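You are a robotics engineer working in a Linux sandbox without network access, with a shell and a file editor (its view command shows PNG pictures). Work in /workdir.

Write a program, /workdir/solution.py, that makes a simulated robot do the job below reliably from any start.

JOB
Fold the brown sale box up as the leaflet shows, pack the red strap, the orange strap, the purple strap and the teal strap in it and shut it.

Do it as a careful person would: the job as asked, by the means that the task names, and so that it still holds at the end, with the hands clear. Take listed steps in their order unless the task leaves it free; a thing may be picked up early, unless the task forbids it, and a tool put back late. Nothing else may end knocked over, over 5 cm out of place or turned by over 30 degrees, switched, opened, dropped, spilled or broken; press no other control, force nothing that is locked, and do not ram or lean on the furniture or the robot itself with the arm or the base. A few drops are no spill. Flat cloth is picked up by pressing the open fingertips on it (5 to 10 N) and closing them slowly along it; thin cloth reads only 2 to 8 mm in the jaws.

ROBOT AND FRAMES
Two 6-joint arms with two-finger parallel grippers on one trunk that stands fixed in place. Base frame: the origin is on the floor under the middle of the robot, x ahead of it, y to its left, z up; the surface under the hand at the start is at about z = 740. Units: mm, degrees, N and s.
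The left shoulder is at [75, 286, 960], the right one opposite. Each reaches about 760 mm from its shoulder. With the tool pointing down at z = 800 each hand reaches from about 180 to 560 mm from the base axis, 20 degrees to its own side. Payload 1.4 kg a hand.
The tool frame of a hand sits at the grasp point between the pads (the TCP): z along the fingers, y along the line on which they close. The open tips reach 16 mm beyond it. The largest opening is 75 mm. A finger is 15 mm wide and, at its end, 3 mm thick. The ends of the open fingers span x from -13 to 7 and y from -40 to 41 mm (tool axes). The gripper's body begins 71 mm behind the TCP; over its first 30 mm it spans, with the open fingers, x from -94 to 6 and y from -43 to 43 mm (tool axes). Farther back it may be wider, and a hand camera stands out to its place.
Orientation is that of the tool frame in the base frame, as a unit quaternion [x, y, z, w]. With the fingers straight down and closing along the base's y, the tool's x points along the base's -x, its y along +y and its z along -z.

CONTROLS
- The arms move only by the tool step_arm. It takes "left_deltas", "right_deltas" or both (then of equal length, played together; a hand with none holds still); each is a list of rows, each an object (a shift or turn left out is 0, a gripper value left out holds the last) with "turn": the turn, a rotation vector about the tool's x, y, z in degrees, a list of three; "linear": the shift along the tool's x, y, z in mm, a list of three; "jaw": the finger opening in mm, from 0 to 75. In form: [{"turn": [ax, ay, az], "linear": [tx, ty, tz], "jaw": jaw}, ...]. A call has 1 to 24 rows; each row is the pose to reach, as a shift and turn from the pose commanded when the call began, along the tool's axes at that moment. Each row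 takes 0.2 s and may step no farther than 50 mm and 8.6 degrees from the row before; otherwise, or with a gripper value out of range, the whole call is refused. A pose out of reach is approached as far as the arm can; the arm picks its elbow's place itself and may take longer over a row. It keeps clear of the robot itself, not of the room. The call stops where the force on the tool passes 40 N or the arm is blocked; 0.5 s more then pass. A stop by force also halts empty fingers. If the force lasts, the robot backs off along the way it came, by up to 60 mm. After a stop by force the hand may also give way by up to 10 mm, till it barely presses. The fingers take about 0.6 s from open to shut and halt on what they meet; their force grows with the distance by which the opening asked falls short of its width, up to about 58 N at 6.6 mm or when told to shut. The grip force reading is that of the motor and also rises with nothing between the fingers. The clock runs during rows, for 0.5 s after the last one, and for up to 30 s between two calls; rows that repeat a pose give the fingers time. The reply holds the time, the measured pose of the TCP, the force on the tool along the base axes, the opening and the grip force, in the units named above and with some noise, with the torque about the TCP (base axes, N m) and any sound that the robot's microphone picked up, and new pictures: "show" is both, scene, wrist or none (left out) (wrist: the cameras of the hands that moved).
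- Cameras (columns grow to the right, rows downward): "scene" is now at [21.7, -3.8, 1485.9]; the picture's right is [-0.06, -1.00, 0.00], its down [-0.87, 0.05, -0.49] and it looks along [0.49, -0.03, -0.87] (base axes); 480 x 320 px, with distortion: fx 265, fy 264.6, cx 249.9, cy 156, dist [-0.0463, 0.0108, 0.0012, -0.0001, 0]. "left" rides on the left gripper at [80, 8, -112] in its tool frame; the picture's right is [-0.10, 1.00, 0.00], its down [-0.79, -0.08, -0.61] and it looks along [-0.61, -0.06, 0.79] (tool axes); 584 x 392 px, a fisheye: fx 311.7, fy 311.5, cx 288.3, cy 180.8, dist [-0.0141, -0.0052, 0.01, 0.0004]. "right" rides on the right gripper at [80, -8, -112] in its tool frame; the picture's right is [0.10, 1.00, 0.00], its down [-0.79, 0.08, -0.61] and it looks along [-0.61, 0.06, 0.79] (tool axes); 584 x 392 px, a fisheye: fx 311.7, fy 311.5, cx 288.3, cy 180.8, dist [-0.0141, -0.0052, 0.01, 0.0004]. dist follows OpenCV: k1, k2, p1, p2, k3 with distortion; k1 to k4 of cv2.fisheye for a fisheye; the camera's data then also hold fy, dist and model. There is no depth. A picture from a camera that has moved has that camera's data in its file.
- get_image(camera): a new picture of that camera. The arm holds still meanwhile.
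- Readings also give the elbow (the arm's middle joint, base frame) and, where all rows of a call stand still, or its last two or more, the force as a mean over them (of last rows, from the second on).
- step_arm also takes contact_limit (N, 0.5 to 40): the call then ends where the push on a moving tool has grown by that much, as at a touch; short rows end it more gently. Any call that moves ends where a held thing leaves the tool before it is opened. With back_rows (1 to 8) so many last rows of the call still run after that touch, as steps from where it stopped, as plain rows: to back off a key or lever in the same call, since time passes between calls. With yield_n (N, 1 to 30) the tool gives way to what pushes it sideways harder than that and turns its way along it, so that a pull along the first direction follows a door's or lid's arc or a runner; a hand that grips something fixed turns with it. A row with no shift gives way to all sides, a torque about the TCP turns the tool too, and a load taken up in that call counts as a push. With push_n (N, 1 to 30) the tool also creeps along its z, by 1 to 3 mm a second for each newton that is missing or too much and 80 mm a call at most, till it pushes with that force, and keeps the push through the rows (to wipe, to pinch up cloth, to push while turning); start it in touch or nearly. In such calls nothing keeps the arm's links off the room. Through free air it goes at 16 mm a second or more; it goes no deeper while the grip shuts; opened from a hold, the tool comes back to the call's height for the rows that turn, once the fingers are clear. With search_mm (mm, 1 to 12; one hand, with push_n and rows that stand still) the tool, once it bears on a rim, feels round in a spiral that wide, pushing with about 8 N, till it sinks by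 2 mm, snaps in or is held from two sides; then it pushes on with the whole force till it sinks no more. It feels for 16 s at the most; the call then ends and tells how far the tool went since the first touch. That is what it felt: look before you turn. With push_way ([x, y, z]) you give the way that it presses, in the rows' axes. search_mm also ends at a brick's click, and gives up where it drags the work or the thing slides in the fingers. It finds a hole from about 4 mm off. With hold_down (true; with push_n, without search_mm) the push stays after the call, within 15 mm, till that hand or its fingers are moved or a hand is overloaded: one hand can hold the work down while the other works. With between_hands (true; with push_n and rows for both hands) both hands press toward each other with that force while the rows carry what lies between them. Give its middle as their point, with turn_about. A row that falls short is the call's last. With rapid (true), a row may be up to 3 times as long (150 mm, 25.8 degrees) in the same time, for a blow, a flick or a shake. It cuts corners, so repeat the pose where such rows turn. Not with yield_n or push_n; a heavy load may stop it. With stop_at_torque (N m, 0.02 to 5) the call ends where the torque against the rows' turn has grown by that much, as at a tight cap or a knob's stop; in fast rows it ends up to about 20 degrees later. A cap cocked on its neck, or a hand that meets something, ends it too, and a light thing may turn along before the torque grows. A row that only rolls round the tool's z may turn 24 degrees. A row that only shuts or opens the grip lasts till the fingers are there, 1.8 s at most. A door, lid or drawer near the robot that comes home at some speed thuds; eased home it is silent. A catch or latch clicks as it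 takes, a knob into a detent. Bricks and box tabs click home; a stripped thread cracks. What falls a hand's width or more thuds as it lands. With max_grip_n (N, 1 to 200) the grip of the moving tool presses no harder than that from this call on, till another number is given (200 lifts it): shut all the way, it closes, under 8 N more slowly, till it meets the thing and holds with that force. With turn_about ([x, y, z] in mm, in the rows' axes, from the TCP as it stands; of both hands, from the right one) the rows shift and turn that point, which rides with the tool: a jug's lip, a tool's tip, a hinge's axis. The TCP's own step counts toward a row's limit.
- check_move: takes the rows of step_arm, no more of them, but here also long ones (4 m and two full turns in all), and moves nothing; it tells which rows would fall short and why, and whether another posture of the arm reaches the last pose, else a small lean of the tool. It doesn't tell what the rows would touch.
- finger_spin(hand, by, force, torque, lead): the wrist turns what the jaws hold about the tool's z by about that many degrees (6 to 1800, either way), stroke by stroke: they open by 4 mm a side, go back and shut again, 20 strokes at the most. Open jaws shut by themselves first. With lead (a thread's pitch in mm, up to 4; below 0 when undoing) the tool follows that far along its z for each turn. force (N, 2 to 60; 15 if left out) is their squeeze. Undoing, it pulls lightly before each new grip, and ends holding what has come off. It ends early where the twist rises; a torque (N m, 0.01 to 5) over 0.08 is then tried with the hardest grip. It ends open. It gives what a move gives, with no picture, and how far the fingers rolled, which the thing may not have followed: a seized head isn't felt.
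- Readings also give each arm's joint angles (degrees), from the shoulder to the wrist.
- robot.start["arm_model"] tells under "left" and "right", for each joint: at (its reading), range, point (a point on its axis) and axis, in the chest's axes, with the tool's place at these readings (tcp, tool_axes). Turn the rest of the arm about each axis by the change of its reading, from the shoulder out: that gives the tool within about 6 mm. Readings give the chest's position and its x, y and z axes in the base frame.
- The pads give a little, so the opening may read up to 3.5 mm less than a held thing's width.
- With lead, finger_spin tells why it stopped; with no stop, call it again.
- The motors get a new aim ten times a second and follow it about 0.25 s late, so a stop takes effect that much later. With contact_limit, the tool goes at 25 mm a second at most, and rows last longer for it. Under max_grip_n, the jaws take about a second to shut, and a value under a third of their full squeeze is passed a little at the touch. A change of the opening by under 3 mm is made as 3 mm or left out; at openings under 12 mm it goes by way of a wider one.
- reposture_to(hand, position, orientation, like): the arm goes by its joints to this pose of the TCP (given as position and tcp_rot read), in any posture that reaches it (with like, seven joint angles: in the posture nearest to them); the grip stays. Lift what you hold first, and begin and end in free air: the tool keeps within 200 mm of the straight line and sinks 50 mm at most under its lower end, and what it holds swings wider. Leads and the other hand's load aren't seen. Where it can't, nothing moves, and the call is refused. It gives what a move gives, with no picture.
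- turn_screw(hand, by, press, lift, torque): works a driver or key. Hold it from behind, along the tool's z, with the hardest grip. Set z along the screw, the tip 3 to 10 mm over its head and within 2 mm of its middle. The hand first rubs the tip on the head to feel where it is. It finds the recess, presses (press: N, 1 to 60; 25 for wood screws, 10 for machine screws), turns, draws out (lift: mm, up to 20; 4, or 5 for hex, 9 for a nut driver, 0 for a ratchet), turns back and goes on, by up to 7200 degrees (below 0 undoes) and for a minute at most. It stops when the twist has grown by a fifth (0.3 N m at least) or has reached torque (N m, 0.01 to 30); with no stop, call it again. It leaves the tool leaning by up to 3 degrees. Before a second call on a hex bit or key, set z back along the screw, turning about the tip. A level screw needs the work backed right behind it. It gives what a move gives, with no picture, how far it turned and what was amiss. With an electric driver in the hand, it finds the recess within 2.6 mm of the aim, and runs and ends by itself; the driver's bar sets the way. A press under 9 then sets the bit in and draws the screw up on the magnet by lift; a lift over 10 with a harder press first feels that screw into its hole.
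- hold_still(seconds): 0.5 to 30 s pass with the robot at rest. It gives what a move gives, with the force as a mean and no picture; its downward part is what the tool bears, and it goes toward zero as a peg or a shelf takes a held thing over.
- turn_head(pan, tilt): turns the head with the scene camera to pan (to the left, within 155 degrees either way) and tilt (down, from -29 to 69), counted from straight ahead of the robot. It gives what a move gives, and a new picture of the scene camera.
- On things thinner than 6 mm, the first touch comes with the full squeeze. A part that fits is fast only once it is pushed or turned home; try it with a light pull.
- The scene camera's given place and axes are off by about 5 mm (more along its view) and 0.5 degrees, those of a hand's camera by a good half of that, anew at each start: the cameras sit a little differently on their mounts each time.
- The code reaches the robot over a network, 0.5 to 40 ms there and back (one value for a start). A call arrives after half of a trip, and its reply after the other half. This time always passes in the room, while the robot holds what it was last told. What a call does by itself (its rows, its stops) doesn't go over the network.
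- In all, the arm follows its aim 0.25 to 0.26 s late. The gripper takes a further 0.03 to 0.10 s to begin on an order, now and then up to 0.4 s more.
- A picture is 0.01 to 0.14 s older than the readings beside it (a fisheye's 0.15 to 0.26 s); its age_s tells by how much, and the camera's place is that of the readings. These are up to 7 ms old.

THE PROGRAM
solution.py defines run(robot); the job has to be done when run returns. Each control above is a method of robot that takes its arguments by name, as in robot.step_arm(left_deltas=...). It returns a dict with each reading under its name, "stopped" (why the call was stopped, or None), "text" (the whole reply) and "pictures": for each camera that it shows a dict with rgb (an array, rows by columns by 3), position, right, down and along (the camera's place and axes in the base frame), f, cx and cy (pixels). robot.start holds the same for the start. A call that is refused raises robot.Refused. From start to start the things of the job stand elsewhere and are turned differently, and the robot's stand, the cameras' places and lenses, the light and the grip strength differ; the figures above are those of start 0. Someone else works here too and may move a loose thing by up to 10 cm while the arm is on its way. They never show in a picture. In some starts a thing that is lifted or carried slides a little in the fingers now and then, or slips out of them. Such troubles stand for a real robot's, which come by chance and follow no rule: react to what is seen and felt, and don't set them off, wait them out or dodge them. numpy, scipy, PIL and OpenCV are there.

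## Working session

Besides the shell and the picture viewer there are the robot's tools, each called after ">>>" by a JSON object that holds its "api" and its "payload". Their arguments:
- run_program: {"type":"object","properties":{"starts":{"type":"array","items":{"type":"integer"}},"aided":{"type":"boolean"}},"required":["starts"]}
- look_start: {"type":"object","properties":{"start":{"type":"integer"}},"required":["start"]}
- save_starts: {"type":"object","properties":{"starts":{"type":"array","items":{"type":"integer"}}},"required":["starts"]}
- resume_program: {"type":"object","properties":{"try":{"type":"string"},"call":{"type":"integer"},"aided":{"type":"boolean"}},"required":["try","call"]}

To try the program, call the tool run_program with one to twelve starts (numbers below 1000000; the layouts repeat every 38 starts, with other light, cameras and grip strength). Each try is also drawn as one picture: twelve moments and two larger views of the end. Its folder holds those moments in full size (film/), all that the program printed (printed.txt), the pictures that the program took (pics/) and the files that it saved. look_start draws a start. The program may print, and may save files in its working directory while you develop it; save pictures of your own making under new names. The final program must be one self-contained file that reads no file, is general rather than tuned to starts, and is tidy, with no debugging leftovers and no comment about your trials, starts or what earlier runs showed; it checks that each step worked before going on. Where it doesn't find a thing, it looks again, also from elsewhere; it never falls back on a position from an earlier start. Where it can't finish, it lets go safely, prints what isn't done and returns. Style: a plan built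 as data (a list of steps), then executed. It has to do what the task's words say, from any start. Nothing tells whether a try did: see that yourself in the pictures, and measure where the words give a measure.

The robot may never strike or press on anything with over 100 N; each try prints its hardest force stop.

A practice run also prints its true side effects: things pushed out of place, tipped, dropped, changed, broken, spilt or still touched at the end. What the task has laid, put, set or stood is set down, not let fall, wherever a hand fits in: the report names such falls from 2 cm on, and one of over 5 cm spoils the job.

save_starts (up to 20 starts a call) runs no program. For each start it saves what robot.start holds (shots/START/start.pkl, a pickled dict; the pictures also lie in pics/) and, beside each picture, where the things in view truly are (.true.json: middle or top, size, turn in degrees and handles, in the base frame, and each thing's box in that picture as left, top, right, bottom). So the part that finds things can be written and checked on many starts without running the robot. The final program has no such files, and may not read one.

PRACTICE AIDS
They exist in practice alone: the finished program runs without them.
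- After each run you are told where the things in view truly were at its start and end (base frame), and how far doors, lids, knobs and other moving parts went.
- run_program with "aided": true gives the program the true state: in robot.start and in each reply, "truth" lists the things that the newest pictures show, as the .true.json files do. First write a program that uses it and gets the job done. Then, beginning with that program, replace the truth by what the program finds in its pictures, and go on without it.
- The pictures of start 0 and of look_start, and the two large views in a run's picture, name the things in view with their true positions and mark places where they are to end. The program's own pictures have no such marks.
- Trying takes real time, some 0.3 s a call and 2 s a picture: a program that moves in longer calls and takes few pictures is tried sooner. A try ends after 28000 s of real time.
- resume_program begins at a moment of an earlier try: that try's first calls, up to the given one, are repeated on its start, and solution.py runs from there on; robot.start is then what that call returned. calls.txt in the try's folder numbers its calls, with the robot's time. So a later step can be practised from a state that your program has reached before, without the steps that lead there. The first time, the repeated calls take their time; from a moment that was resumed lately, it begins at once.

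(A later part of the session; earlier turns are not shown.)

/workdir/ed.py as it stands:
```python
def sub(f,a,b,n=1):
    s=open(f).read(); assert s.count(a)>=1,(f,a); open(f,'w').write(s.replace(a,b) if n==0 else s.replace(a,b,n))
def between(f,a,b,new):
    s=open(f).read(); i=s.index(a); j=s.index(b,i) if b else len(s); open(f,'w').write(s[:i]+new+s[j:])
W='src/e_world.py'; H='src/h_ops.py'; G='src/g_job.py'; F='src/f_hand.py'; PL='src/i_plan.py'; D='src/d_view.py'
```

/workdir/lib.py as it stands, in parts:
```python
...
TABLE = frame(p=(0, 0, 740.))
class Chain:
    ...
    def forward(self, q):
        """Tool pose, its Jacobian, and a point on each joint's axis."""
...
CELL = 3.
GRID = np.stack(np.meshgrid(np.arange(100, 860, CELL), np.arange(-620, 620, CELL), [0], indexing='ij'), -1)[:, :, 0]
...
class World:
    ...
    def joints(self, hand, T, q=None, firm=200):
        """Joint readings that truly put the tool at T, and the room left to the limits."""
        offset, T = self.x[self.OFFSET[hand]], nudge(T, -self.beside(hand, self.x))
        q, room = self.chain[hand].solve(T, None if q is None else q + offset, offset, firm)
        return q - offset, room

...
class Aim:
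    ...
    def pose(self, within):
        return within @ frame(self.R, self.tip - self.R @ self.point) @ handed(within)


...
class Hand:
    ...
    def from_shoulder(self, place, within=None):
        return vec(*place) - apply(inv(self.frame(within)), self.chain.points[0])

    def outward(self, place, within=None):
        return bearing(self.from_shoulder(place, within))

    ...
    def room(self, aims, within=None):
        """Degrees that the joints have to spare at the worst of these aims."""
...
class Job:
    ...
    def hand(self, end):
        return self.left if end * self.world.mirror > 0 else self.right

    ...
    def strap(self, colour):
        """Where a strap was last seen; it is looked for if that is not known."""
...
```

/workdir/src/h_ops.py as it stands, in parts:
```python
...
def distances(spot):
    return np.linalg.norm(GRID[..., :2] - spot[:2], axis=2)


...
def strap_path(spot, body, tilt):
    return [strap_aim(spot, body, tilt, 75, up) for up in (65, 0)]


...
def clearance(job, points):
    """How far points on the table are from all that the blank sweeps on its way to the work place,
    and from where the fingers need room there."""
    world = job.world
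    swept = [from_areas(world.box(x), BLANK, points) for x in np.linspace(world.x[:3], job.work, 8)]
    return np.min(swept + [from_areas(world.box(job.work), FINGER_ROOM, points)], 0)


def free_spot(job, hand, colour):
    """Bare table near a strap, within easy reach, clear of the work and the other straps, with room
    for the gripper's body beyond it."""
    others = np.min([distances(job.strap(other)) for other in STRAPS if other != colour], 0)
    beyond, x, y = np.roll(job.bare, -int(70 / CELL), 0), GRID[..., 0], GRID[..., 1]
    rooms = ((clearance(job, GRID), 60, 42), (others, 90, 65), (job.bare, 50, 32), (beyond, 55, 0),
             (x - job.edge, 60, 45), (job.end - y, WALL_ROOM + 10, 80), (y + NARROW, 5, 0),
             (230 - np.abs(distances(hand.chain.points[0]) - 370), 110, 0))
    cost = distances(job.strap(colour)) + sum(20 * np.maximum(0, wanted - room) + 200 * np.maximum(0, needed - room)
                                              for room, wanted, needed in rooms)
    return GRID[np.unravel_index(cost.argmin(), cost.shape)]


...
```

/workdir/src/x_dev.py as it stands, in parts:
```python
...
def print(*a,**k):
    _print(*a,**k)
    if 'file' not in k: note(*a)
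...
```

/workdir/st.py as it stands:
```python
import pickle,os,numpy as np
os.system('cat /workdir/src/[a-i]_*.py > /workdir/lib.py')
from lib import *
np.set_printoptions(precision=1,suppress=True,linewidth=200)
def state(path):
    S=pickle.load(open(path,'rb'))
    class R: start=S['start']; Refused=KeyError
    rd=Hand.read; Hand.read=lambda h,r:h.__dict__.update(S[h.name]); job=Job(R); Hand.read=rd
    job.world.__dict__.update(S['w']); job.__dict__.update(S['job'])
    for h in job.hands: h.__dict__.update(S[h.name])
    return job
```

```bash
cd /workdir && cat src/x_dev.py src/i_plan.py; sed -n 1,60p runs/135_start33/printed.txt | cut -c1-260
```

```text
import pickle,copy
np.set_printoptions(precision=1,suppress=True,linewidth=200)
TN={'left side':'side-','right side':'side+','left front ear':'front ear-','right front ear':'front ear+','left back ear':'back ear-','right back ear':'back ear+','front wall':'front','wall top':'top','inner wall':'inner','back wall':'back','lid':'lid','left lid wing':'wing-','right lid wing':'wing+','lid flap':'flap'}
SH=dict(zip(TN.values(),'S- S+ FE- FE+ BE- BE+ F T I B L W- W+ FL'.split()))
LOG=open('log.txt','w'); VERB=[0]
def note(*a): print(*a,file=LOG,flush=True)
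class Spy:
    def __init__(s,robot):
        s.r=robot; s.start=robot.start; s.Refused=robot.Refused; s.raw={}; s.box=None; s.n=0; s.t=0; s.shown={}; s.things={}; s.mirror=1; s.see(robot.start)
    @property
    def ang(s): return {(k if s.mirror>0 else k.translate({43:45,45:43})):v for k,v in s.raw.items()}
    def see(s,r):
        s.t=r.get('time_s',s.t)
        for t in r.get('truth',[]):
            n=t['name'][15:]
            if t['name']=='brown sale box':
                s.box=t
                if s.n==0: s.mirror=1 if abs(t['yaw'])<90 else -1
            elif n in TN and 'now' in t: s.raw[TN[n]]=t['now']
            elif t['name'].endswith(' strap') and 'centre' in t: s.things[t['name'][:-6]]=t
        for l in r.get('text','').split('\n'):
            if any(w in l for w in ('reach','heard')): note('   !!',l.replace('out of reach, approached as far as the arm can','OOR')[:130])
        if r.get('stopped'): note('   !! stop',s.n,r['stopped'][:75],*['%s %s F%s'%(h[0],r[h+'_position'],r[h+'_force']) for h in HANDS if h in r['stopped'] and 'held' not in r['stopped']])
    def __getattr__(s,k):
        def f(**kw):
            s.n+=1; r=getattr(s.r,k)(**kw)
            if k=='check_move':
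                if 'every row' not in r['text']: note('   chk',r['text'][:230])
                return r
            s.see(r); s.last=r; return r
        return f
    def news(s):
        ch={k:v for k,v in s.ang.items() if abs(v-s.shown.get(k,0))>1.4}; s.shown.update(ch)
        return ' '.join('%s %.0f'%(SH[k],v) for k,v in ch.items())+(' tilt%d'%s.box['tilt'] if s.box and s.box['tilt'] else '')
    def truth(s):
        b=s.box; return vec(*b['centre'][:2],wrap(b['yaw']+(s.mirror<0)*180)) if b else np.zeros(3)
SPY=[None]; VIEWS=[]; OFF=[np.zeros(3)]
def boxerr(w): return w.x[:3]*(1,1,57.3)-SPY[0].truth()
_update=World.update
def update(w,view):
    S=SPY[0]; uns=w.unsure(); pre={k:copy.deepcopy(v) for k,v in w.__dict__.items() if k!='chain'}; shares=[]; fit=w.fit
    def spyfit(v,x): o=fit(v,x); shares.append(o[2]); return o
    w.fit=spyfit; ok=_update(w,view); del w.fit
    a=w.angles(); T=S.ang; e=boxerr(w)
    VIEWS.append(dict(pre=pre,view={k:(v if k!='data' else {**v,'rgb':None}) for k,v in view.__dict__.items() if k in('data','hand','q','jaw','on_tool','pose')},png=cv2.imencode('.jpg',np.asarray(view.data['rgb'])[...,::-1],[1,98,cv2.IMWRITE_JPEG_SAMPLING_FACTOR,cv2.IMWRITE_JPEG_SAMPLING_FACTOR_444])[1],own=np.packbits(view.own),ang=T,box=S.truth(),x=w.x.copy()))
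    bad=[k for k in a if k in T and abs(a[k]-T[k])>5 and k not in w.unsure() and k not in uns]
    note('  v%d %s %s%s box %s err %s'%(len(VIEWS)-1,(view.hand or 's')[0],'/'.join('%.2f'%x for x in shares),'' if ok else ' FAIL',w.x[:3]*(1,1,57.3),e),' '.join('%s %s(%.0f)'%(SH[k],'?' if k in w.unsure() else '%.0f'%a[k],T.get(k,-99)) for k in uns),'| off:'*bool(bad),' '.join('%s %.0f(%.0f)'%(SH[k],a[k],T[k]) for k in bad))
    if ok: OFF[0]=e
    S.news(); return ok
World.update=update
_find=World.find_strap
def find_strap(w,view,colour,close=False):
    p=_find(w,view,colour,close); q=_find(w,view,colour) if close and p is not None else None; t=SPY[0].things.get(colour); note('  strap',colour,(view.hand or 's')[0],p if p is None else p[:2],'' if q is None else 'plane%s'%(q-p)[:2],t and (t['centre'],t['tilt'])); return p
World.find_strap=find_strap
_go=Hand.go
def go_(h,*aims,**k):
    _go(h,*aims,**k); S=SPY[0]; w=h.world; nw=S.news(); d=OFF[0]-boxerr(w)
    if nw or VERB[0] or aims[-1].push.any():
        a=copy.copy(aims[-1]); a.point=a.point*(1,0,1)+Y*np.sign(a.point[1])*h.width/2; W=h.frame(k.get('within'))
        note('    %d %s d%s F%s w%.0f g%.0f %s%s'%(S.n,h.name[0],h.tip(a,k.get('within'))-a.tip,(W[:3,:3].T@h.force).round(0),h.width,S.last.get(h.name+'_grasp_force',0),'box%+.0f%+.0f%+.0f° '%tuple(d) if np.abs(d).max()>2 else '',nw))
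Hand.go=go_
_cd=Bender.come_down
def cd(b,rest):
    r=_cd(b,rest)
    if rest<13: note('    trim %.1f elbow %.0f'%(asin(np.hypot(*b.upright[:2,2])),np.degrees(b.hand.q[2])))
    return r
Bender.come_down=cd
def snapshot(job,k):
    S=job.robot
    st=dict(k=k,start={k:S.start[k] for k in ('arm_model','chest axes','chest position')},w={k:v for k,v in job.world.__dict__.items() if k!='chain'},spy={k:getattr(S,k) for k in ('n','raw','box','things','mirror')},off=OFF[0],
        job={k:v for k,v in job.__dict__.items() if k not in('robot','world','left','right','hands','seen')})
    st['job']['bare']=None if job.bare is None else np.minimum(job.bare,255).astype(np.uint8)
    for h in job.hands: st[h.name]={k:v for k,v in h.__dict__.items() if k not in('robot','world','chain','other')}
    pickle.dump(st,open('s%02d.pkl'%k,'wb'))
def restore(robot):
    if STATE: robot.start.update({k:v for k,v in STATE['start'].items() if k not in robot.start})
    S=SPY[0]=Spy(robot)
    if STATE: rd=Hand.read; Hand.read=lambda h,r:h.__dict__.update(STATE[h.name])
    job=Job(S)
    if STATE:
        Hand.read=rd; S.__dict__.update(STATE['spy']); job.world.__dict__.update(STATE['w']); job.__dict__.update(STATE['job']); OFF[0]=STATE['off']
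        if job.bare is not None: job.bare=job.bare.astype(float)
        for h in job.hands: h.__dict__.update(STATE[h.name])
    return job
_print=print
def print(*a,**k):
    _print(*a,**k)
    if 'file' not in k: note(*a)
def steps(job,first,last):
    S=job.robot
    for k in range(first,min(last+1,len(PLAN))):
        snapshot(job,k); note('== %d %s | call %d t%.0f'%(k,PLAN[k].text,S.n,S.t),'edge %s end %s work %s'%(job.edge,job.end,job.work) if k==1 else '')
        if not carry_out(job,PLAN[k]): print('FAILED',k,PLAN[k].text); return False
    snapshot(job,k+1); note('== %d | call %d t%.0f'%(k+1,S.n,S.t)); return True
def run(robot):
    job=restore(robot)
    try: go(job,STATE['k'] if STATE else 0)
    finally: pickle.dump((job.robot.start['arm_model'],job.robot.start['chest axes'],job.robot.start['chest position'],VIEWS),open('views.pkl','wb'))


Step = namedtuple('Step', 'text action arguments', defaults=[()])

PLAN = [
    Step('find the box and the straps', find_everything),
    Step('move the straps out of the way', make_room),
    Step('slide the blank within reach', square_up),
    Step('fold the far side up', fold_side, ('side+',)),
    Step('fold the near side up', fold_side, ('side-',)),
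    Step('crease the top of the front wall', crease_top),
    Step('turn the far back ear in', tuck_ear, (1, LID_END)),
    Step('turn the near back ear in', tuck_ear, (-1, LID_END)),
    Step('turn the far front ear in', tuck_ear, (1, FRONT_END)),
    Step('turn the near front ear in', tuck_ear, (-1, FRONT_END)),
    Step('set the near side upright', true_up, (-1,)),
    Step('set the far side upright', true_up, (1,)),
    Step('roll the front wall over the ears and lock it', roll_front),
    Step('crease the flap', crease_on_lid, ('flap', 0, 0, 85, 168)),
    Step('crease the far wing', crease_on_lid, ('wing+', 225, -90, 87, 168)),
    Step('crease the near wing', crease_on_lid, ('wing-', 225, -90, 38, 92)),
    Step('fold the back wall up', raise_back),
    *[Step(f'pack the {colour} strap', pack, (colour,)) for colour in STRAPS],
    Step('shut the lid', shut)]
AT_WORK_PLACE = (fold_side, crease_top, tuck_ear, true_up, roll_front, crease_on_lid, raise_back)
TRIES = 8


def carry_out(job, step):
    """Does a step, which checks itself; after trouble the hands let go and the box is found anew."""
    for attempt in range(TRIES):
        try:
            if attempt:
                job.let_go()
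                job.survey()
            if step.action in AT_WORK_PLACE and drift(job) > 20 and job.world.angles()['back'] < 10:
                job.let_go()
                make_room(job)
                square_up(job)
            step.action(job, *step.arguments)
            return True
        except (Trouble, job.robot.Refused) as trouble:
            print(f'Trouble in "{step.text}": {trouble}')
            if "robot's body" in str(trouble) and step.action in AT_WORK_PLACE:
                job.work[0] = min(job.work[0] + 12, 430)
    return False


def run(robot):
    job = Job(robot)
    done = next((k for k, step in enumerate(PLAN) if not carry_out(job, step)), len(PLAN))
    for finish in (put_back, Job.let_go):
        try:
            finish(job)
        except (Trouble, robot.Refused) as trouble:
            print(f'Trouble in letting go: {trouble}')
    print('Not done: ' + '; '.join(step.text for step in PLAN[done:]) if PLAN[done:] else 'The box is packed and shut.')
Trouble in "move the straps out of the way": left hand out of reach, approached as far as the arm can: row 2 (row 2: the arm would meet the robot's body; short by 9.0 mm and 0.0 degrees)
Trouble in "move the straps out of the way": left hand out of reach, approached as far as the arm can: row 2 (row 2: the arm would meet the robot's body; short by 11.0 mm and 0.0 degrees)
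Trouble in "move the straps out of the way": left hand out of reach, approached as far as the arm can: row 2 (row 2: the arm would meet the robot's body; short by 9.0 mm and 0.0 degrees)
Trouble in "move the straps out of the way": left hand out of reach, approached as far as the arm can: row 2 (row 2: the arm would meet the robot's body; short by 9.0 mm and 0.0 degrees)
Trouble in "move the straps out of the way": left hand out of reach, approached as far as the arm can: row 2 (row 2: the arm would meet the robot's body; short by 9.0 mm and 0.0 degrees)
Trouble in "move the straps out of the way": left hand out of reach, approached as far as the arm can: row 2 (row 2: the arm would meet the robot's body; short by 10.0 mm and 0.0 degrees)
Trouble in "move the straps out of the way": left hand out of reach, approached as far as the arm can: row 2 (row 2: the arm would meet the robot's body; short by 6.0 mm and 0.0 degrees)
Trouble in "move the straps out of the way": left hand out of reach, approached as far as the arm can: row 2 (row 2: the arm would meet the robot's body; short by 7.0 mm and 0.0 degrees)
FAILED 1 move the straps out of the way
```

```bash
cd /workdir && sed -n 1,40p runs/135_start33/log.txt | cut -c1-300; cat > t33.py <<'E'
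from st import *
job=state('runs/135_start33/s01.pkl')
h=job.left
h.against_body=lambda p:0
print(job.straps, job.edge, job.end, job.work, job.world.x[:3])
spot=job.straps['orange']; target=free_spot(job,h,'orange'); print('target',target, clearance(job,spot))
for tilt in (0,8,16,24,32,-10,-20,-28,-36,-45):
    b=h.outward(spot,TABLE)
    qs=[np.degrees(job.world.joints('left',a.pose(TABLE))[0]) for a in strap_path(spot,b,tilt)]
    print(tilt,'%.1f %.1f'%(h.room(strap_path(spot,b,tilt),TABLE),h.room(strap_path(target,h.outward(target,TABLE),tilt),TABLE)),qs[1], h.chain.forward(np.radians(qs[1]))[2][[2,3]].round().ravel())
print(np.degrees(h.chain.limits))
E
python3 t33.py
```

```text
== 0 find the box and the straps | call 0 t0 
  v0 s 0.97 box [496.8  86.6  17.4] err [6.8 1.6 0.4]   
  v1 l 0.98 box [492.2  83.   17.1] err [ 2.2 -2.   0.1]   
  v2 l 0.97 box [492.   83.7  17.3] err [ 2.  -1.3  0.3]   
  v3 l 0.98 box [491.5  84.7  17.5] err [ 1.5 -0.3  0.5]   
  v4 r 0.94 box [491.4  85.4  17.5] err [1.4 0.4 0.5]   
  v5 r 0.96 box [491.7  85.4  17.5] err [1.7 0.4 0.5]   
  v6 r 0.89 box [492.3  85.2  17.7] err [2.3 0.2 0.7]   
  strap red s [566.  445.9]  ([565.0, 443.0, 750.0], 0)
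  strap orange s [291.3 368.4]  ([291.0, 370.0, 750.0], 0)
  strap purple s [ 405.1 -240.3]  ([403.0, -241.0, 750.0], 0)
  strap teal s [ 605.4 -215.5]  ([601.0, -218.0, 750.0], 0)
== 1 move the straps out of the way | call 24 t44 edge 253.0 end 574.0 work [397. -36.   0.]
   chk left hand would fall short: row 4 (row 4: the arm would meet the robot's body; short by 28.0 mm and 0.0 degrees; no clear posture reaches the last pose from here; it does with the tool turned by [-12.0, 8.0, -2.0] degrees about th
   chk left hand would fall short: row 4 (row 4: the arm would meet the robot's body; short by 52.0 mm and 0.0 degrees; no clear posture reaches the last pose from here; it does with the tool turned by [-24.0, 17.0, -7.0] degrees about t
  strap orange l [292.2 372.9] plane[-1.6 -0.2] ([291.0, 370.0, 750.0], 0)
   chk left hand would fall short: row 4 (row 4: the arm would meet the robot's body; short by 26.0 mm and 0.0 degrees; no clear posture reaches the last pose from here; it does with the tool turned by [-12.0, 8.0, -2.0] degrees about th
   chk left hand would fall short: row 4 (row 4: the arm would meet the robot's body; short by 50.0 mm and 0.0 degrees; no clear posture reaches the last pose from here; it does with the tool turned by [-3.0, 15.0, 0.0] degrees about the
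   !! left hand OOR: row 2 (row 2: the arm would meet the robot's body; short by 9.0 mm and 0.0 degrees)
Trouble in "move the straps out of the way": left hand out of reach, approached as far as the arm can: row 2 (row 2: the arm would meet the robot's body; short by 9.0 mm and 0.0 degrees)
  v7 s 0.97 box [492.4  85.2  17.7] err [2.4 0.2 0.7]   
  strap orange s [290.7 367.6]  ([291.0, 370.0, 750.0], 0)
   chk left hand would fall short: row 4 (row 4: the arm would meet the robot's body; short by 27.0 mm and 0.0 degrees; no clear posture reaches the last pose from here; it does with the tool turned by [-12.0, 8.0, -2.0] degrees about th
   chk left hand would fall short: row 4 (row 4: the arm would meet the robot's body; short by 52.0 mm and 0.0 degrees; no clear posture reaches the last pose from here; it does with the tool turned by [-23.0, 17.0, -7.0] degrees about t
  strap orange l [291.  372.5] plane[-1.2 -0.6] ([291.0, 370.0, 750.0], 0)
   chk left hand would fall short: row 4 (row 4: the arm would meet the robot's body; short by 27.0 mm and 0.0 degrees; no clear posture reaches the last pose from here; it does with the tool turned by [-12.0, 8.0, -2.0] degrees about th
   chk left hand would fall short: row 4 (row 4: the arm would meet the robot's body; short by 50.0 mm and 0.0 degrees; no clear posture reaches the last pose from here; it does with the tool turned by [-3.0, 15.0, 0.0] degrees about the
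   !! left hand OOR: row 2 (row 2: the arm would meet the robot's body; short by 11.0 mm and 0.0 degrees)
Trouble in "move the straps out of the way": left hand out of reach, approached as far as the arm can: row 2 (row 2: the arm would meet the robot's body; short by 11.0 mm and 0.0 degrees)
  v8 s 0.97 box [492.4  85.2  17.7] err [2.4 0.2 0.7]   
  strap orange s [290.7 367.6]  ([291.0, 370.0, 750.0], 0)
   chk left hand would fall short: row 4 (row 4: the arm would meet the robot's body; short by 27.0 mm and 0.0 degrees; no clear posture reaches the last pose from here; it does with the tool turned by [-12.0, 8.0, -2.0] degrees about th
   chk left hand would fall short: row 4 (row 4: the arm would meet the robot's body; short by 52.0 mm and 0.0 degrees; no clear posture reaches the last pose from here; it does with the tool turned by [-23.0, 17.0, -7.0] degrees about t
  strap orange l [291.4 372.6] plane[-0.7 -0.5] ([291.0, 370.0, 750.0], 0)
   chk left hand would fall short: row 4 (row 4: the arm would meet the robot's body; short by 27.0 mm and 0.0 degrees; no clear posture reaches the last pose from here; it does with the tool turned by [-12.0, 8.0, -2.0] degrees about th
   chk left hand would fall short: row 4 (row 4: the arm would meet the robot's body; short by 50.0 mm and 0.0 degrees; no clear posture reaches the last pose from here; it does with the tool turned by [-3.0, 15.0, 0.0] degrees about the
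   !! left hand OOR: row 2 (row 2: the arm would meet the robot's body; short by 9.0 mm and 0.0 degrees)
Trouble in "move the straps out of the way": left hand out of reach, approached as far as the arm can: row 2 (row 2: the arm would meet the robot's body; short by 9.0 mm and 0.0 degrees)
  v9 s 0.97 box [492.5  85.2  17.7] err [2.5 0.2 0.7]   
  strap orange s [290.7 367.6]  ([291.0, 370.0, 750.0], 0)
{'red': array([566. , 445.9,   0. ]), 'orange': array([291.3, 368.4,   0. ]), 'purple': array([ 405.1, -240.3,    0. ]), 'teal': array([ 605.4, -215.5,    0. ])} 253.0 574.0 [397. -36.   0.] [492.3  85.2   0.3]
target [316. 454.   0.] 20.711315887149627
0 22.9 38.3 [-15.7  25.6 129.1  27.2  89.8  -4.6] [ 189.  336. 1198.  342.  379. 1002.]
8 14.2 28.7 [-15.6  19.5 137.8  16.6  89.9  -4.5] [ 164.  329. 1209.  309.  369. 1006.]
16 5.5 19.4 [-15.5  14.1 146.5   5.4  90.   -4.5] [ 141.  323. 1216.  274.  360. 1005.]
24 -2.9 10.5 [-15.5   9.9 154.9  -6.9  90.1  -4.5] [ 123.  317. 1220.  241.  350.  999.]
32 -11.2 1.9 [-15.4   8.  163.2 -21.3  90.2  -4.4] [ 115.  315. 1221.  208.  341.  989.]
-10 34.0 28.6 [-15.7  34.1 118.   39.8  89.7  -4.7] [ 222.  345. 1179.  383.  391.  990.]
-20 24.2 16.0 [-15.8  43.1 106.6  52.1  89.6  -4.7] [ 253.  354. 1153.  422.  402.  971.]
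-28 15.7 5.8 [-15.8  50.7  97.3  61.9  89.6  -4.8] [ 276.  361. 1127.  450.  410.  951.]
-36 7.3 -4.8 [-15.8  58.6  87.8  71.6  89.5  -4.8] [ 296.  367. 1098.  475.  417.  927.]
-45 -2.2 -17.6 [-15.8  67.8  76.5  82.6  89.5  -4.9] [ 314.  372. 1060.  499.  424.  896.]
[[-148.  173.]
 [ -88.  118.]
 [  14.  175.]
 [ -88.   88.]
 [   2.  178.]
 [-118.  118.]]
```

```bash
cd /workdir && sed -n 24,62p runs/135_start33/calls.txt | cut -c1-250; grep -n "NARROW\b" src/*.py | head -4
```

```text
24 44.0 s get_image
25 44.2 s check_move
26 44.2 s check_move
27 46.9 s step_arm
28 46.9 s get_image
29 47.0 s check_move
30 47.1 s check_move
31 48.6 s step_arm
32 49.7 s step_arm
33 50.6 s step_arm
34 51.4 s reposture_to
35 52.1 s reposture_to
36 53.2 s step_arm
37 56.2 s step_arm
38 57.3 s step_arm
39 57.3 s get_image
40 57.4 s get_image
41 57.6 s check_move
42 57.6 s check_move
43 60.3 s step_arm
44 60.4 s get_image
45 60.5 s check_move
46 60.5 s check_move
47 62.0 s step_arm
48 63.1 s step_arm
49 64.2 s step_arm
50 64.9 s reposture_to
51 65.6 s reposture_to
52 66.7 s step_arm
53 69.7 s step_arm
54 70.8 s step_arm
55 70.8 s get_image
56 70.9 s get_image
57 71.1 s check_move
58 71.1 s check_move
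59 73.9 s step_arm
60 73.9 s get_image
61 74.0 s check_move
62 74.0 s check_move
src/e_world.py:5:NARROW = 425.  # The least room to the left in which the arms can work.
src/e_world.py:253:        ends = ys[4:][straight_edges(shade[xs > 560].T, .05) & (ys[4:] > NARROW - 30)]
src/e_world.py:256:        return edge, max(min(ends, default=0), NARROW), CELL * cv2.distanceTransform(np.uint8(bare), cv2.DIST_L2, 5)
src/h_ops.py:124:             (x - job.edge, 60, 45), (job.end - y, WALL_ROOM + 10, 80), (y + NARROW, 5, 0),
```

```bash
cd /workdir && sed -i 's/^    return job/    job.bare=None if job.bare is None else job.bare.astype(float)\n    return job/' st.py && python3 t33.py | cut -c1-90 | head -12; sed -n 1,12p src/e_world.py; sed -n 200,256p src/e_world.py
```

```text
{'red': array([566. , 445.9,   0. ]), 'orange': array([291.3, 368.4,   0. ]), 'purple': ar
target [589. 358.   0.] 20.711315887149627
0 22.9 -37.4 [-15.7  25.6 129.1  27.2  89.8  -4.6] [ 189.  336. 1198.  342.  379. 1002.]
8 14.2 -15.1 [-15.6  19.5 137.8  16.6  89.9  -4.5] [ 164.  329. 1209.  309.  369. 1006.]
16 5.5 23.6 [-15.5  14.1 146.5   5.4  90.   -4.5] [ 141.  323. 1216.  274.  360. 1005.]
24 -2.9 46.3 [-15.5   9.9 154.9  -6.9  90.1  -4.5] [ 123.  317. 1220.  241.  350.  999.]
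32 -11.2 63.1 [-15.4   8.  163.2 -21.3  90.2  -4.4] [ 115.  315. 1221.  208.  341.  989.]
-10 34.0 -65.0 [-15.7  34.1 118.   39.8  89.7  -4.7] [ 222.  345. 1179.  383.  391.  990.]
-20 24.2 -92.9 [-15.8  43.1 106.6  52.1  89.6  -4.7] [ 253.  354. 1153.  422.  402.  971.]
-28 15.7 -117.4 [-15.8  50.7  97.3  61.9  89.6  -4.8] [ 276.  361. 1127.  450.  410.  951.
-36 7.3 -141.8 [-15.8  58.6  87.8  71.6  89.5  -4.8] [ 296.  367. 1098.  475.  417.  927.]
-45 -2.2 -168.9 [-15.8  67.8  76.5  82.6  89.5  -4.9] [ 314.  372. 1060.  499.  424.  896.

CELL = 3.
GRID = np.stack(np.meshgrid(np.arange(100, 860, CELL), np.arange(-620, 620, CELL), [0], indexing='ij'), -1)[:, :, 0]
STRAP_RADIUS, STRAP_HEIGHT = 25., 20.
NARROW = 425.  # The least room to the left in which the arms can work.


class World:
    """What is known of the box and of the robot's own errors, as one Kalman filter."""
    BOX, SCENE = slice(0, 3), slice(27, 33)
    OFFSET = {'left': slice(3, 9), 'right': slice(9, 15)}
    REST = {'left': slice(15, 21), 'right': slice(21, 27)}

    def search_box(self, view, turns):
        """Puts the box where its shape, turned by one of these angles, covers the most card in the view."""
        card, half = np.float32(self.from_above(view, view.mask('card')) - .4), 130
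        around = np.stack(np.meshgrid(*[CELL * np.arange(-half, half + 1)] * 2, [0], indexing='ij'), -1).reshape(-1, 3)
        eye = apply(inv(self.box()), self.camera(view)[0][:3, 3])
        shape = np.isfinite(first_hit(placed(self.angles()), eye, around * (1, self.mirror, 1)))
        shape = np.float32(shape.reshape(2 * half + 1, -1))
        shape = 2 * shape - cv2.dilate(shape, np.ones((15, 15)))
        turned = lambda turn: cv2.warpAffine(shape, cv2.getRotationMatrix2D((half, half), turn, 1), shape.shape)
        scores = np.array([cv2.filter2D(card, -1, turned(turn), borderType=cv2.BORDER_CONSTANT) for turn in turns])
        k, row, column = np.unravel_index(scores.argmax(), scores.shape)
        yaw = wrap(turns[k])
        if abs(yaw) > 90:
            yaw, self.mirror = wrap(yaw + 180), -self.mirror
        self.x[self.BOX] = *GRID[row, column, :2], np.radians(yaw)
        self.loosen(8, 3)

    def find_strap(self, view, colour, close=False):
        """Middle of the coiled strap of this colour on the table, or None.  In a close, clear view
        its width tells its distance better than the height of the camera does."""
        def footprint(grid, band):
            levels = STRAP_HEIGHT * (vec(.2, .8) if close else vec(.5))
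            layers = [np.float32(self.from_above(view, mask, level, grid) > .5) for level in levels]
            return np.min([cv2.morphologyEx(layer, cv2.MORPH_CLOSE, np.ones((band, band))) for layer in layers], 0)

        mask, radius = view.mask(colour), CELL * np.hypot(*np.mgrid[-16:17, -16:17])
        disc, ring = radius < STRAP_RADIUS, (radius > STRAP_RADIUS + 14) & (radius < STRAP_RADIUS + 23)
        score = cv2.filter2D(footprint(GRID, 3), -1, disc / disc.sum() - 2 * ring / ring.sum())
        black = np.float32((view.hsv[..., 1:] < .35).all(2) & (view.own == 0))
        score -= cv2.filter2D(self.from_above(view, black), -1, (radius < 48) / (radius < 48).sum())
        if score.max() < .55:
            return None
        best = GRID[np.unravel_index(score.argmax(), score.shape)]
        eye = self.camera(view)[0][:3, 3] * (1, 1, 0)
        around = np.stack(np.meshgrid(*[np.arange(-46, 47)] * 2, [0]), -1)[:, :, 0]
        sight = frame(rot(Z, bearing(best - eye)), best)
        cells = around[(footprint(apply(sight, around), 7) > 0) & (np.linalg.norm(around, axis=2) < STRAP_RADIUS + 14)]
        scale = np.clip(2 * STRAP_RADIUS / (np.ptp(cells[:, 1]) + 1), .75, 1.25) if close else 1
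        return eye + scale * (apply(sight, (cells.min(0) + cells.max(0)) / 2) - eye)

    def bare_table(self, view, known):
        """The x of the table's front edge, the y of its left end (a wall stands there), and for each
        cell the distance to anything that is neither bare table nor on the known cells."""
        saturation, value = (self.from_above(view, view.hsv[..., k]) for k in (1, 2))
        grey, xs, ys = (saturation < .12) & (value > .1), GRID[:, 0, 0], GRID[0, :, 1]
        shade = np.log(np.where(grey, value, np.nan))

        def straight_edges(shade, least):
            step = np.abs(shade[4:] - shade[:-4])
            return (np.nan_to_num(step) > least).sum(1) > .6 * np.maximum(np.isfinite(step).sum(1), 60)

        edge = xs[4:][straight_edges(shade[:, np.abs(ys) < 380], .06) & (xs[4:] < self.x[0] - SIDE)].max(initial=xs[0])
        ends = ys[4:][straight_edges(shade[xs > 560].T, .05) & (ys[4:] > NARROW - 30)]
        near = np.linalg.norm(GRID[..., :2] - self.x[:2], axis=2) < 350
        bare = known | grey & (np.abs(value / np.median(value[grey & near & (xs[:, None] > edge)]) - 1) < .3)
        return edge, max(min(ends, default=0), NARROW), CELL * cv2.distanceTransform(np.uint8(bare), cv2.DIST_L2, 5)
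```

```bash
cd /workdir && sed -n 200,480p src/h_ops.py
```

```text
        together(lambda hand: [tip(hand, k + 1, push=5 * unit(way) - 10 * Z)
                               for k, way in enumerate(np.diff(paths[hand], axis=0))], 2)
        together(lambda hand: [tip(hand, -1), tip(hand, -1, 70, speed=120)], 3)
        world.x[world.BOX] = job.work
        world.loosen(12, 4)
        for hand in places:
            job.look(hand)
    raise Trouble('the box does not slide into place')


class Bender:
    """Bends a panel up with one hand.  One fingertip pins the card down inside the crease, while the
    other takes the panel by its edge.  The tool rolls about the pin to raise that other finger."""
    PRESS, GRIP = 27, 11

    def __init__(self, hand, name, along, body, roll, held=False):
        _, crease, self.way, _ = PANELS[name]
        self.hand, self.name, self.upright, self.roll, self.held = hand, name, tool(body), roll, held
        self.crease = vec(*crease, 0) + along * np.abs(np.cross(self.way, Z))
        self.length = max((vec(*corner) - crease) @ self.way[:2] for part in family(name) for corner in PANELS[part][3])
        self.finger = -int(np.sign(self.upright[:, 1] @ self.way))
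        self.stand(0)
        leans = [tool(body, body, tilt) for tilt in ((8,) if hand.elbow(self.above(0)) < 62 else (0, -8))]
        self.upright = hand.choose(leans, lambda R: [
            Aim(self.pin, self.rolled(-4) @ self.upright.T @ R, 75, self.finger, -self.PRESS * Z)])

    def stand(self, rest):
        """Puts the pin as far in as the open jaws span, with the panel resting at this angle."""
        self.inside = min(70.5 - self.length * cos(rest) - 2 * (rest > 20), 54)
        self.pin, self.radius = self.crease - self.inside * self.way + CARD * Z, min(self.inside - 14, .72 * self.length)

    def rolled(self, roll):
        return rot(np.cross(self.way, Z), roll) @ self.upright

    def above(self, height, roll=0, out=0, speed=200):
        return Aim(self.pin + height * Z + out * self.way, self.rolled(roll), 75, self.finger, speed=speed)

    def watching(self, steep=False):
        """A low panel's angle shows best from beyond its edge, a steep one's from inside."""
        ways = [(0, self.inside - 80)] if steep else [(0, 55), (0, 35), (12, 60), (24, 85), (0, 10), (0, -15)]
        aims = [self.above(70, *way) for way in ways]
        return self.hand.choose([aim for aim in aims if self.hand.elbow(aim) > 42] or aims, lambda aim: [aim])

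    def pinned(self, roll, jaw, share=1., inward=0, **options):
        return Aim(self.pin, self.rolled(roll), jaw, self.finger, -share * self.PRESS * Z - inward * self.way, **options)

    def on_face(self, angle):
        """A place on the outside of the panel, when that stands at this angle."""
        return self.crease + CARD / 2 * Z + rot(np.cross(self.way, Z), angle) @ (self.radius * self.way - CARD / 2 * Z)

    def outer(self, angle, roll, jaw, up=0, **options):
        return Aim(self.on_face(angle) + up * Z, self.rolled(roll), jaw, -self.finger, **options)

    def pin_at(self):
        return self.hand.tip(self.pinned(0, self.hand.width))

    def span(self, roll, angle):
        """The opening at which the outer finger holds the panel at this angle."""
        if angle < 90 + roll:
            return self.inside * cos(roll) + self.length * cos(angle - roll) + 1.4 * (sin(angle - roll) - sin(roll))
        return (self.inside * sin(angle) + 1.4 * (1 + cos(angle))) / sin(angle - roll)

    def come_down(self, rest):
        """Straddles the panel and presses the pin down; a flat panel needs the outer finger on the table."""
        self.stand(rest)
        hand, top, out = self.hand, self.length * sin(rest), 6 * (rest > 25)
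        roll = np.interp(rest, (10, 14, 20), (-4.3, -1, 0))
        hand.go(self.above(top + 9, roll, out, 80))
        hand.settle(1, 3)
        if out:
            hand.go(self.above(top - 15, roll, out, 80), rest=0)
        if rest > 8:
            hand.go(self.above(6, roll, 0, 80))
            hand.settle()
        hand.go(self.above(0, roll, 0, 30), self.pinned(roll, 75, .85), self.pinned(roll, 75), rest=1)
        if not -13 < self.pin_at()[2] - CARD < 6:
            raise Trouble('the fingertip does not bear on the card')
        return roll

    def pry(self, rest, most):
        """Lifts a low panel by the friction on its edge; returns the roll that it ends at, and the panel's
        angle there, or None if it has slipped off."""
        hand, first, flat = self.hand, self.come_down(rest), rest < 13
        span = self.inside + self.length * cos(rest) - 2
        if flat:
            hand.go(*[self.pinned(roll, 40, span=span, speed=10) for roll in (first, first, first + 1, 1)], max_grip_n=7)
        else:
            hand.go(self.pinned(first, span - 8, span=span), max_grip_n=self.GRIP)
        if rest < 30:
            self.inside, self.pin[:2] = hand.width + 1.5 - self.length * cos(rest), self.pin_at()[:2]
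        angle = lambda roll: roll + asin(sin(rest) + (2 * flat + self.inside * sin(roll)) / self.length)
        reach = hand.choose(range(self.roll, 20, -4), lambda roll: [self.pinned(roll, 45)])
        last = max([roll for roll in range(reach + 1) if angle(roll) <= most], default=0)
        rolls = [roll for roll in (2, 4, 7, *range(10, self.roll, 5)) if roll < last] + [last]
        spans = [min(hand.width, self.span(roll, angle(roll)) - 2) for roll in rolls]
        hand.go(*[self.pinned(roll, spans[-1] - 8, inward=3, span=span, speed=30 if roll < 16 else 50)
                  for roll, span in zip(rolls, spans)], rest=1, max_grip_n=self.GRIP)
        return last, angle(last) if hand.width > spans[-1] - 5 else None

    def close_over(self, roll, most):
        """Shuts the jaws on a panel that stands steep enough to slide on the finger; returns its angle."""
        reached = min(90 + roll + asin((self.inside * cos(roll) - 7) / self.length), most)
        span = self.span(roll, reached)
        spans = np.linspace(self.hand.width, span, max(2, int((self.hand.width - span) / 3.1) + 1))[1:]
        self.hand.go(*[self.pinned(roll, span) for span in spans], rest=4, max_grip_n=30)
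        return reached

    def release(self, roll):
        self.hand.go(*[self.pinned(roll, jaw) for jaw in np.linspace(self.hand.width + 4, 75, 4)],
                     self.pinned(0, 75, .5), self.above(65, 8, speed=120), self.watching(), rest=2)

    def lay_over(self, rest, most, force):
        """Sweeps a steep panel over with the outer fingertip on its face, and presses it down with that tip."""
        self.come_down(rest)
        reaches = [self.on_face(angle) - self.pin for angle in (100, 112, 124, 136, 146, 154)]
        path = [(asin(v[2] / np.linalg.norm(v)), np.linalg.norm(v)) for v in reaches]
        path = [*np.linspace((0, 75), path[0], 6)[1:-1], *path]
        self.hand.go(*[self.pinned(roll, jaw, .9, speed=70) for roll, jaw in path], rest=2, max_grip_n=25)
        roll, jaw = path[-1]
        self.hand.go(*[self.outer(angle, roll, jaw, push=-push * Z)
                       for angle, roll, push in np.linspace((154, roll, 16), (most, 3, force), 6)[1:]], rest=8, max_grip_n=60)
        self.hand.go(self.outer(142, 3, jaw, speed=60), self.outer(120, 3, (jaw + 75) / 2, speed=100),
                     *[self.outer(angle, 3, 75, up, speed=100) for angle, up in ((95, 0), (65, 0), (65, 40))],
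                     self.watching(steep=True), rest=2)

    def push_over(self, rest, most, force):
        """Does the same with shut fingers and no pin, where the other hand holds the box."""
        self.radius = .76 * self.length
        face = lambda angle, out, up: self.on_face(angle) + (2.6 * sin(angle) + out) * self.way + up * Z
        R = self.hand.choose([self.rolled(roll) for roll in (0, 5, 10)], lambda R: [Aim(face(rest, 20, 40), R, 0)])
        shut = lambda angle, out=0, up=0, **options: Aim(face(angle, out, up), R, 0, **options)
        self.hand.go(shut(rest, 20, 40), rest=2, max_grip_n=30)
        self.hand.finish_shutting(2)
        self.hand.go(shut(rest, 20, speed=100), rest=1)
        self.hand.go(*[shut(angle, push=-inward * self.way, speed=70) for angle, inward in np.linspace((rest, 0), (138, 2), 7)],
                     shut(most - 4, push=-4 * self.way - 3 * Z), rest=2)
        self.hand.go(*[shut(most, push=-4.5 * self.way - share * force * Z) for share in (.4, .6, .8, 1)], rest=8)
        self.hand.go(*[shut(angle, speed=100) for angle in (most - 8, 125, 105, 85)], shut(65, 8), shut(65, 8, 40),
                     self.watching(steep=True), rest=2)


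def bend(job, bender, wanted, most, presses=0):
    """Bends a panel, by up to `most` degrees, till it rests at the wanted angle or more and has
    been pressed over so many times."""
    name, force, pressed = bender.name, 22 if bender.held else 16, 0
    bender.hand.travel(bender.watching())
    job.doubt(name)
    for _ in range(12):
        job.look(bender.hand)
        rest = job.angle(name)
        if rest >= wanted and pressed >= presses:
            return
        if drift(job) > 30:
            raise Trouble('the box has slid away')
        if rest < 13:
            bender.hand.go(bender.above(25, speed=120))
            job.look(bender.hand)
        job.world.expect(name, rest + 25, 25)
        if rest < 55:
            (roll, reached), pressed = bender.pry(rest, most), 0
            if reached and reached - roll > 68 and most > 120:
                reached = bender.close_over(roll, most)
            bender.release(roll)
            job.world.expect(name, max(rest, .5 * (reached or 0)), 15)
        else:
            (bender.push_over if bender.held else bender.lay_over)(rest, most, force)
            force, pressed = min(force + 4, 27), pressed + 1
            job.world.expect(name, 85, 12)
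            for ear in family(name)[1:]:
                job.world.expect(ear, -10, 8)
    raise Trouble(f'the {name} panel does not stay up')


def fold_side(job, name):
    bend(job, Bender(job.hold('by the lid'), name, -30, 90, roll=44, held=True), 86, 153, presses=2)


def crease_top(job):
    """Bends the top of the front wall, so that it gives first later on and a fingertip gets under the inner wall."""
    bend(job, Bender(job.alone(job.hand(FRONT_END)), 'top', -25, 0, roll=40), 12, 56)


def crease_on_lid(job, name, along, body, wanted, most):
    bend(job, Bender(job.hold('by the base'), name, along, body, roll=44), wanted, most)


def tuck_ear(job, side, end):
    """Turns an ear in: one finger swings it square, then the other takes it round against the side wall."""
    mark = '+' if side > 0 else '-'
    name, most = ('back ear' if end == LID_END else 'front ear') + mark, 164
    hand = job.hold('by the front' if end == LID_END else 'by the lid')
    lean = max(0, 42 / np.tan(np.radians(job.world.angles()['side' + mark])))

    def aim(R, out, along, z, jaw, finger, speed):
        tip = vec(side * (SIDE + out), end * (EAR + along), z) - (6.5 - lowest_corner(R)) * R[:, 0]
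        return Aim(tip, R, jaw, finger * side * int(np.sign(R[0, 1])), speed=speed)

    def swing(R, a, z=13, speed=70):
        out = np.interp(a, (0, 30), (lean, 0)) - 44 * sin(a) + 1.4 * cos(a)
        return aim(R, out, 44 * cos(a) + 1.4 * sin(a), z, 65, 1, speed)

    def squeeze(R, a, z=28, speed=70, along=None):
        wall = np.interp(a, (135, 155), (lean, 1))
        out = wall - 46 * sin(a) + np.interp(a, (45, 90, 135), (5.5, 2, -1.4))
        jaw = (wall + np.interp(a, (30, 80, 130, 150), (7, 16, 16, 1.5)) - out) / abs(R[0, 1])
        return aim(R, out, along or 46 * cos(a) + 1.4 * sin(a), z, jaw, -1, speed)

    R = hand.choose([tool(end * body, -end * 90, tilt) for tilt in (0, 10, 20, 30) for body in (85, 78, 71, 64)],
                    lambda R: [swing(R, -35, 70), swing(R, 95), squeeze(R, 20), squeeze(R, most), squeeze(R, 60, 70)])
    hand.travel(swing(R, -30, 70, 200))
    job.doubt(name)
    for low in (13, 17, 21, 21):
        job.look(hand)
        rest = job.angle(name)
        if rest >= 76:
            return
        job.world.expect(name, 65, 35)
        if rest < 35:
            first = min(rest, -15) - 14 - .7 * (90 - abs(bearing(-R[:, 0]))) * (side * end < 0)
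            hand.go(swing(R, first, 70, 200), rest=2)
            hand.go(swing(R, first, low, 100), *[swing(R, a, low) for a in np.linspace(first, 98, 12)[1:]], rest=1)
            hand.go(swing(R, 65, low + 4, 100), swing(R, 35, 25, 100), aim(R, -20, 66, 28, 65, 1, 150), rest=0)
        else:
            hand.go(squeeze(R, 20, 70, 200, 66), rest=2)
        hand.go(squeeze(R, 20, 28, 150, 66), *[squeeze(R, a) for a in np.linspace(20, most, 16)], rest=4, max_grip_n=25)
        hand.go(*[squeeze(R, a) for a in (145, 130, 110, 85, 65)], squeeze(R, 65, 70, 150))
        most = min(most + 8, 172)
        job.world.expect('side' + mark, 86, 4)
        for ear in family('side' + mark)[1:]:
            job.world.expect(ear, 80 if ear == name else job.world.angles()[ear], 20 if ear == name else 2)
    raise Trouble(f'the {name} does not stay in')


def nudge_panel(job, hand, name, place, way, past):
    """Pushes an upright panel with shut fingers, till it is so far past this place; returns its angle."""
    aim = lambda R, on, up=0, speed=200: Aim(place + (on - 4.4) * way + up * Z, R, 0, speed=speed)
    R = hand.choose([tool(90 * abs(way[0]), hand.outward(place), tilt) for tilt in (0, 8, 16, 24, 32)],
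                    lambda R: [aim(R, -18, 40), aim(R, past)])
    hand.travel(aim(R, -18, 40))
    hand.go(aim(R, -18, 0, 100), aim(R, past, 0, 40), rest=2)
    hand.go(aim(R, -10, 0, 40), aim(R, -10, 40, 150))
    job.world.expect(name, 86, 6)
    job.look(hand)
    return job.angle(name)


def true_up(job, side):
    """Sets a side wall upright, so that its front ear lies level under the top of the front wall, and
    takes that ear back if it has gone in too far to lie against the wall."""
    hand, mark = job.hold('by the lid'), '+' if side > 0 else '-'
    if job.world.angles()['front ear' + mark] > 96:
        nudge_panel(job, hand, 'front ear' + mark, vec(side * (SIDE - 42), -EAR, 38), -Y, 0)
    if nudge_panel(job, hand, 'side' + mark, vec(side * SIDE, -30, 40), -side * X, 4) < 80:
        raise Trouble('the side wall leans outward')


def before_front(y, z, inward=0, down=0, speed=70):
    return Aim((0, y, z), tool(0, 90, 45), 0, 1, (0, inward, -down), speed=speed)


def on_front(z, jaw=0, **options):
    """The fingers round the doubled front wall, or on its top."""
    return Aim((0, -83 + 1.5 * (z > 50), z), tool(0), jaw, **options)


def face_front(job):
    """Has one hand hold the box and the other look at the front wall; returns that other hand."""
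    hand = job.hold('from behind')
    if job.world.angles()['front'] > 12:
        hand.travel(on_front(130, 75))
        job.doubt(*family('front'))
    else:
        hand.travel(before_front(-212, 50, speed=200))
    job.look(hand)
    return hand


def break_top(hand):
    """Swings the front wall upright from under the inner wall's edge.  Then the tip pushes just above
    the creases, and is kept from sinking to them, so that the top's crease gives before the inner wall's.
    Returns whether that has gone easily."""
```

```bash
cd /workdir && cp -r src src_bak17 && python3 - <<'E'
from ed import *
sub(H,'''    """Bare table near a strap, within easy reach, clear of the work and the other straps, with room
    for the gripper's body beyond it."""
''','''    """Bare table near a strap, clear of the work and the other straps, with room for the gripper's body
    beyond it.  It is within easy reach, also at a tilt of the tool that suits the strap's present place."""
''')
sub(H,'''    beyond, x, y = np.roll(job.bare, -int(70 / CELL), 0), GRID[..., 0], GRID[..., 1]
''','''    beyond, x, y = np.roll(job.bare, -int(70 / CELL), 0), GRID[..., 0], GRID[..., 1]
    out, now = distances(hand.chain.points[0]), np.linalg.norm(hand.from_shoulder(job.strap(colour), TABLE)[:2])
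''')
sub(H,'''             (230 - np.abs(distances(hand.chain.points[0]) - 370), 110, 0))''','''             (230 - np.abs(out - 370), 110, 0), (now + 220 - out, 0, 0))''')
E
python3 t33.py | cut -c1-90 | head -12; ls runs/135_start33/pics | head -3
```

```text
{'red': array([566. , 445.9,   0. ]), 'orange': array([291.3, 368.4,   0. ]), 'purple': ar
target [298. 472.   0.] 20.711315887149627
0 22.9 36.8 [-15.7  25.6 129.1  27.2  89.8  -4.6] [ 189.  336. 1198.  342.  379. 1002.]
8 14.2 27.3 [-15.6  19.5 137.8  16.6  89.9  -4.5] [ 164.  329. 1209.  309.  369. 1006.]
16 5.5 18.0 [-15.5  14.1 146.5   5.4  90.   -4.5] [ 141.  323. 1216.  274.  360. 1005.]
24 -2.9 9.1 [-15.5   9.9 154.9  -6.9  90.1  -4.5] [ 123.  317. 1220.  241.  350.  999.]
32 -11.2 0.6 [-15.4   8.  163.2 -21.3  90.2  -4.4] [ 115.  315. 1221.  208.  341.  989.]
-10 34.0 29.2 [-15.7  34.1 118.   39.8  89.7  -4.7] [ 222.  345. 1179.  383.  391.  990.]
-20 24.2 16.9 [-15.8  43.1 106.6  52.1  89.6  -4.7] [ 253.  354. 1153.  422.  402.  971.]
-28 15.7 6.9 [-15.8  50.7  97.3  61.9  89.6  -4.8] [ 276.  361. 1127.  450.  410.  951.]
-36 7.3 -3.4 [-15.8  58.6  87.8  71.6  89.5  -4.8] [ 296.  367. 1098.  475.  417.  927.]
-45 -2.2 -15.6 [-15.8  67.8  76.5  82.6  89.5  -4.9] [ 314.  372. 1060.  499.  424.  896.]
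000_left.json
000_left.png
000_right.json
```

```bash
cd /workdir && python3 - <<'E'
import cv2,glob
f=sorted(glob.glob('runs/135_start33/pics/*scene.png'))
print(f[:3])
im=cv2.imread(f[1]); cv2.imwrite('tmp.png',cv2.resize(im,None,fx=2,fy=2,interpolation=cv2.INTER_CUBIC))
E
```

```text
['runs/135_start33/pics/000_scene.png', 'runs/135_start33/pics/001_scene.png', 'runs/135_start33/pics/007_scene.png']
```

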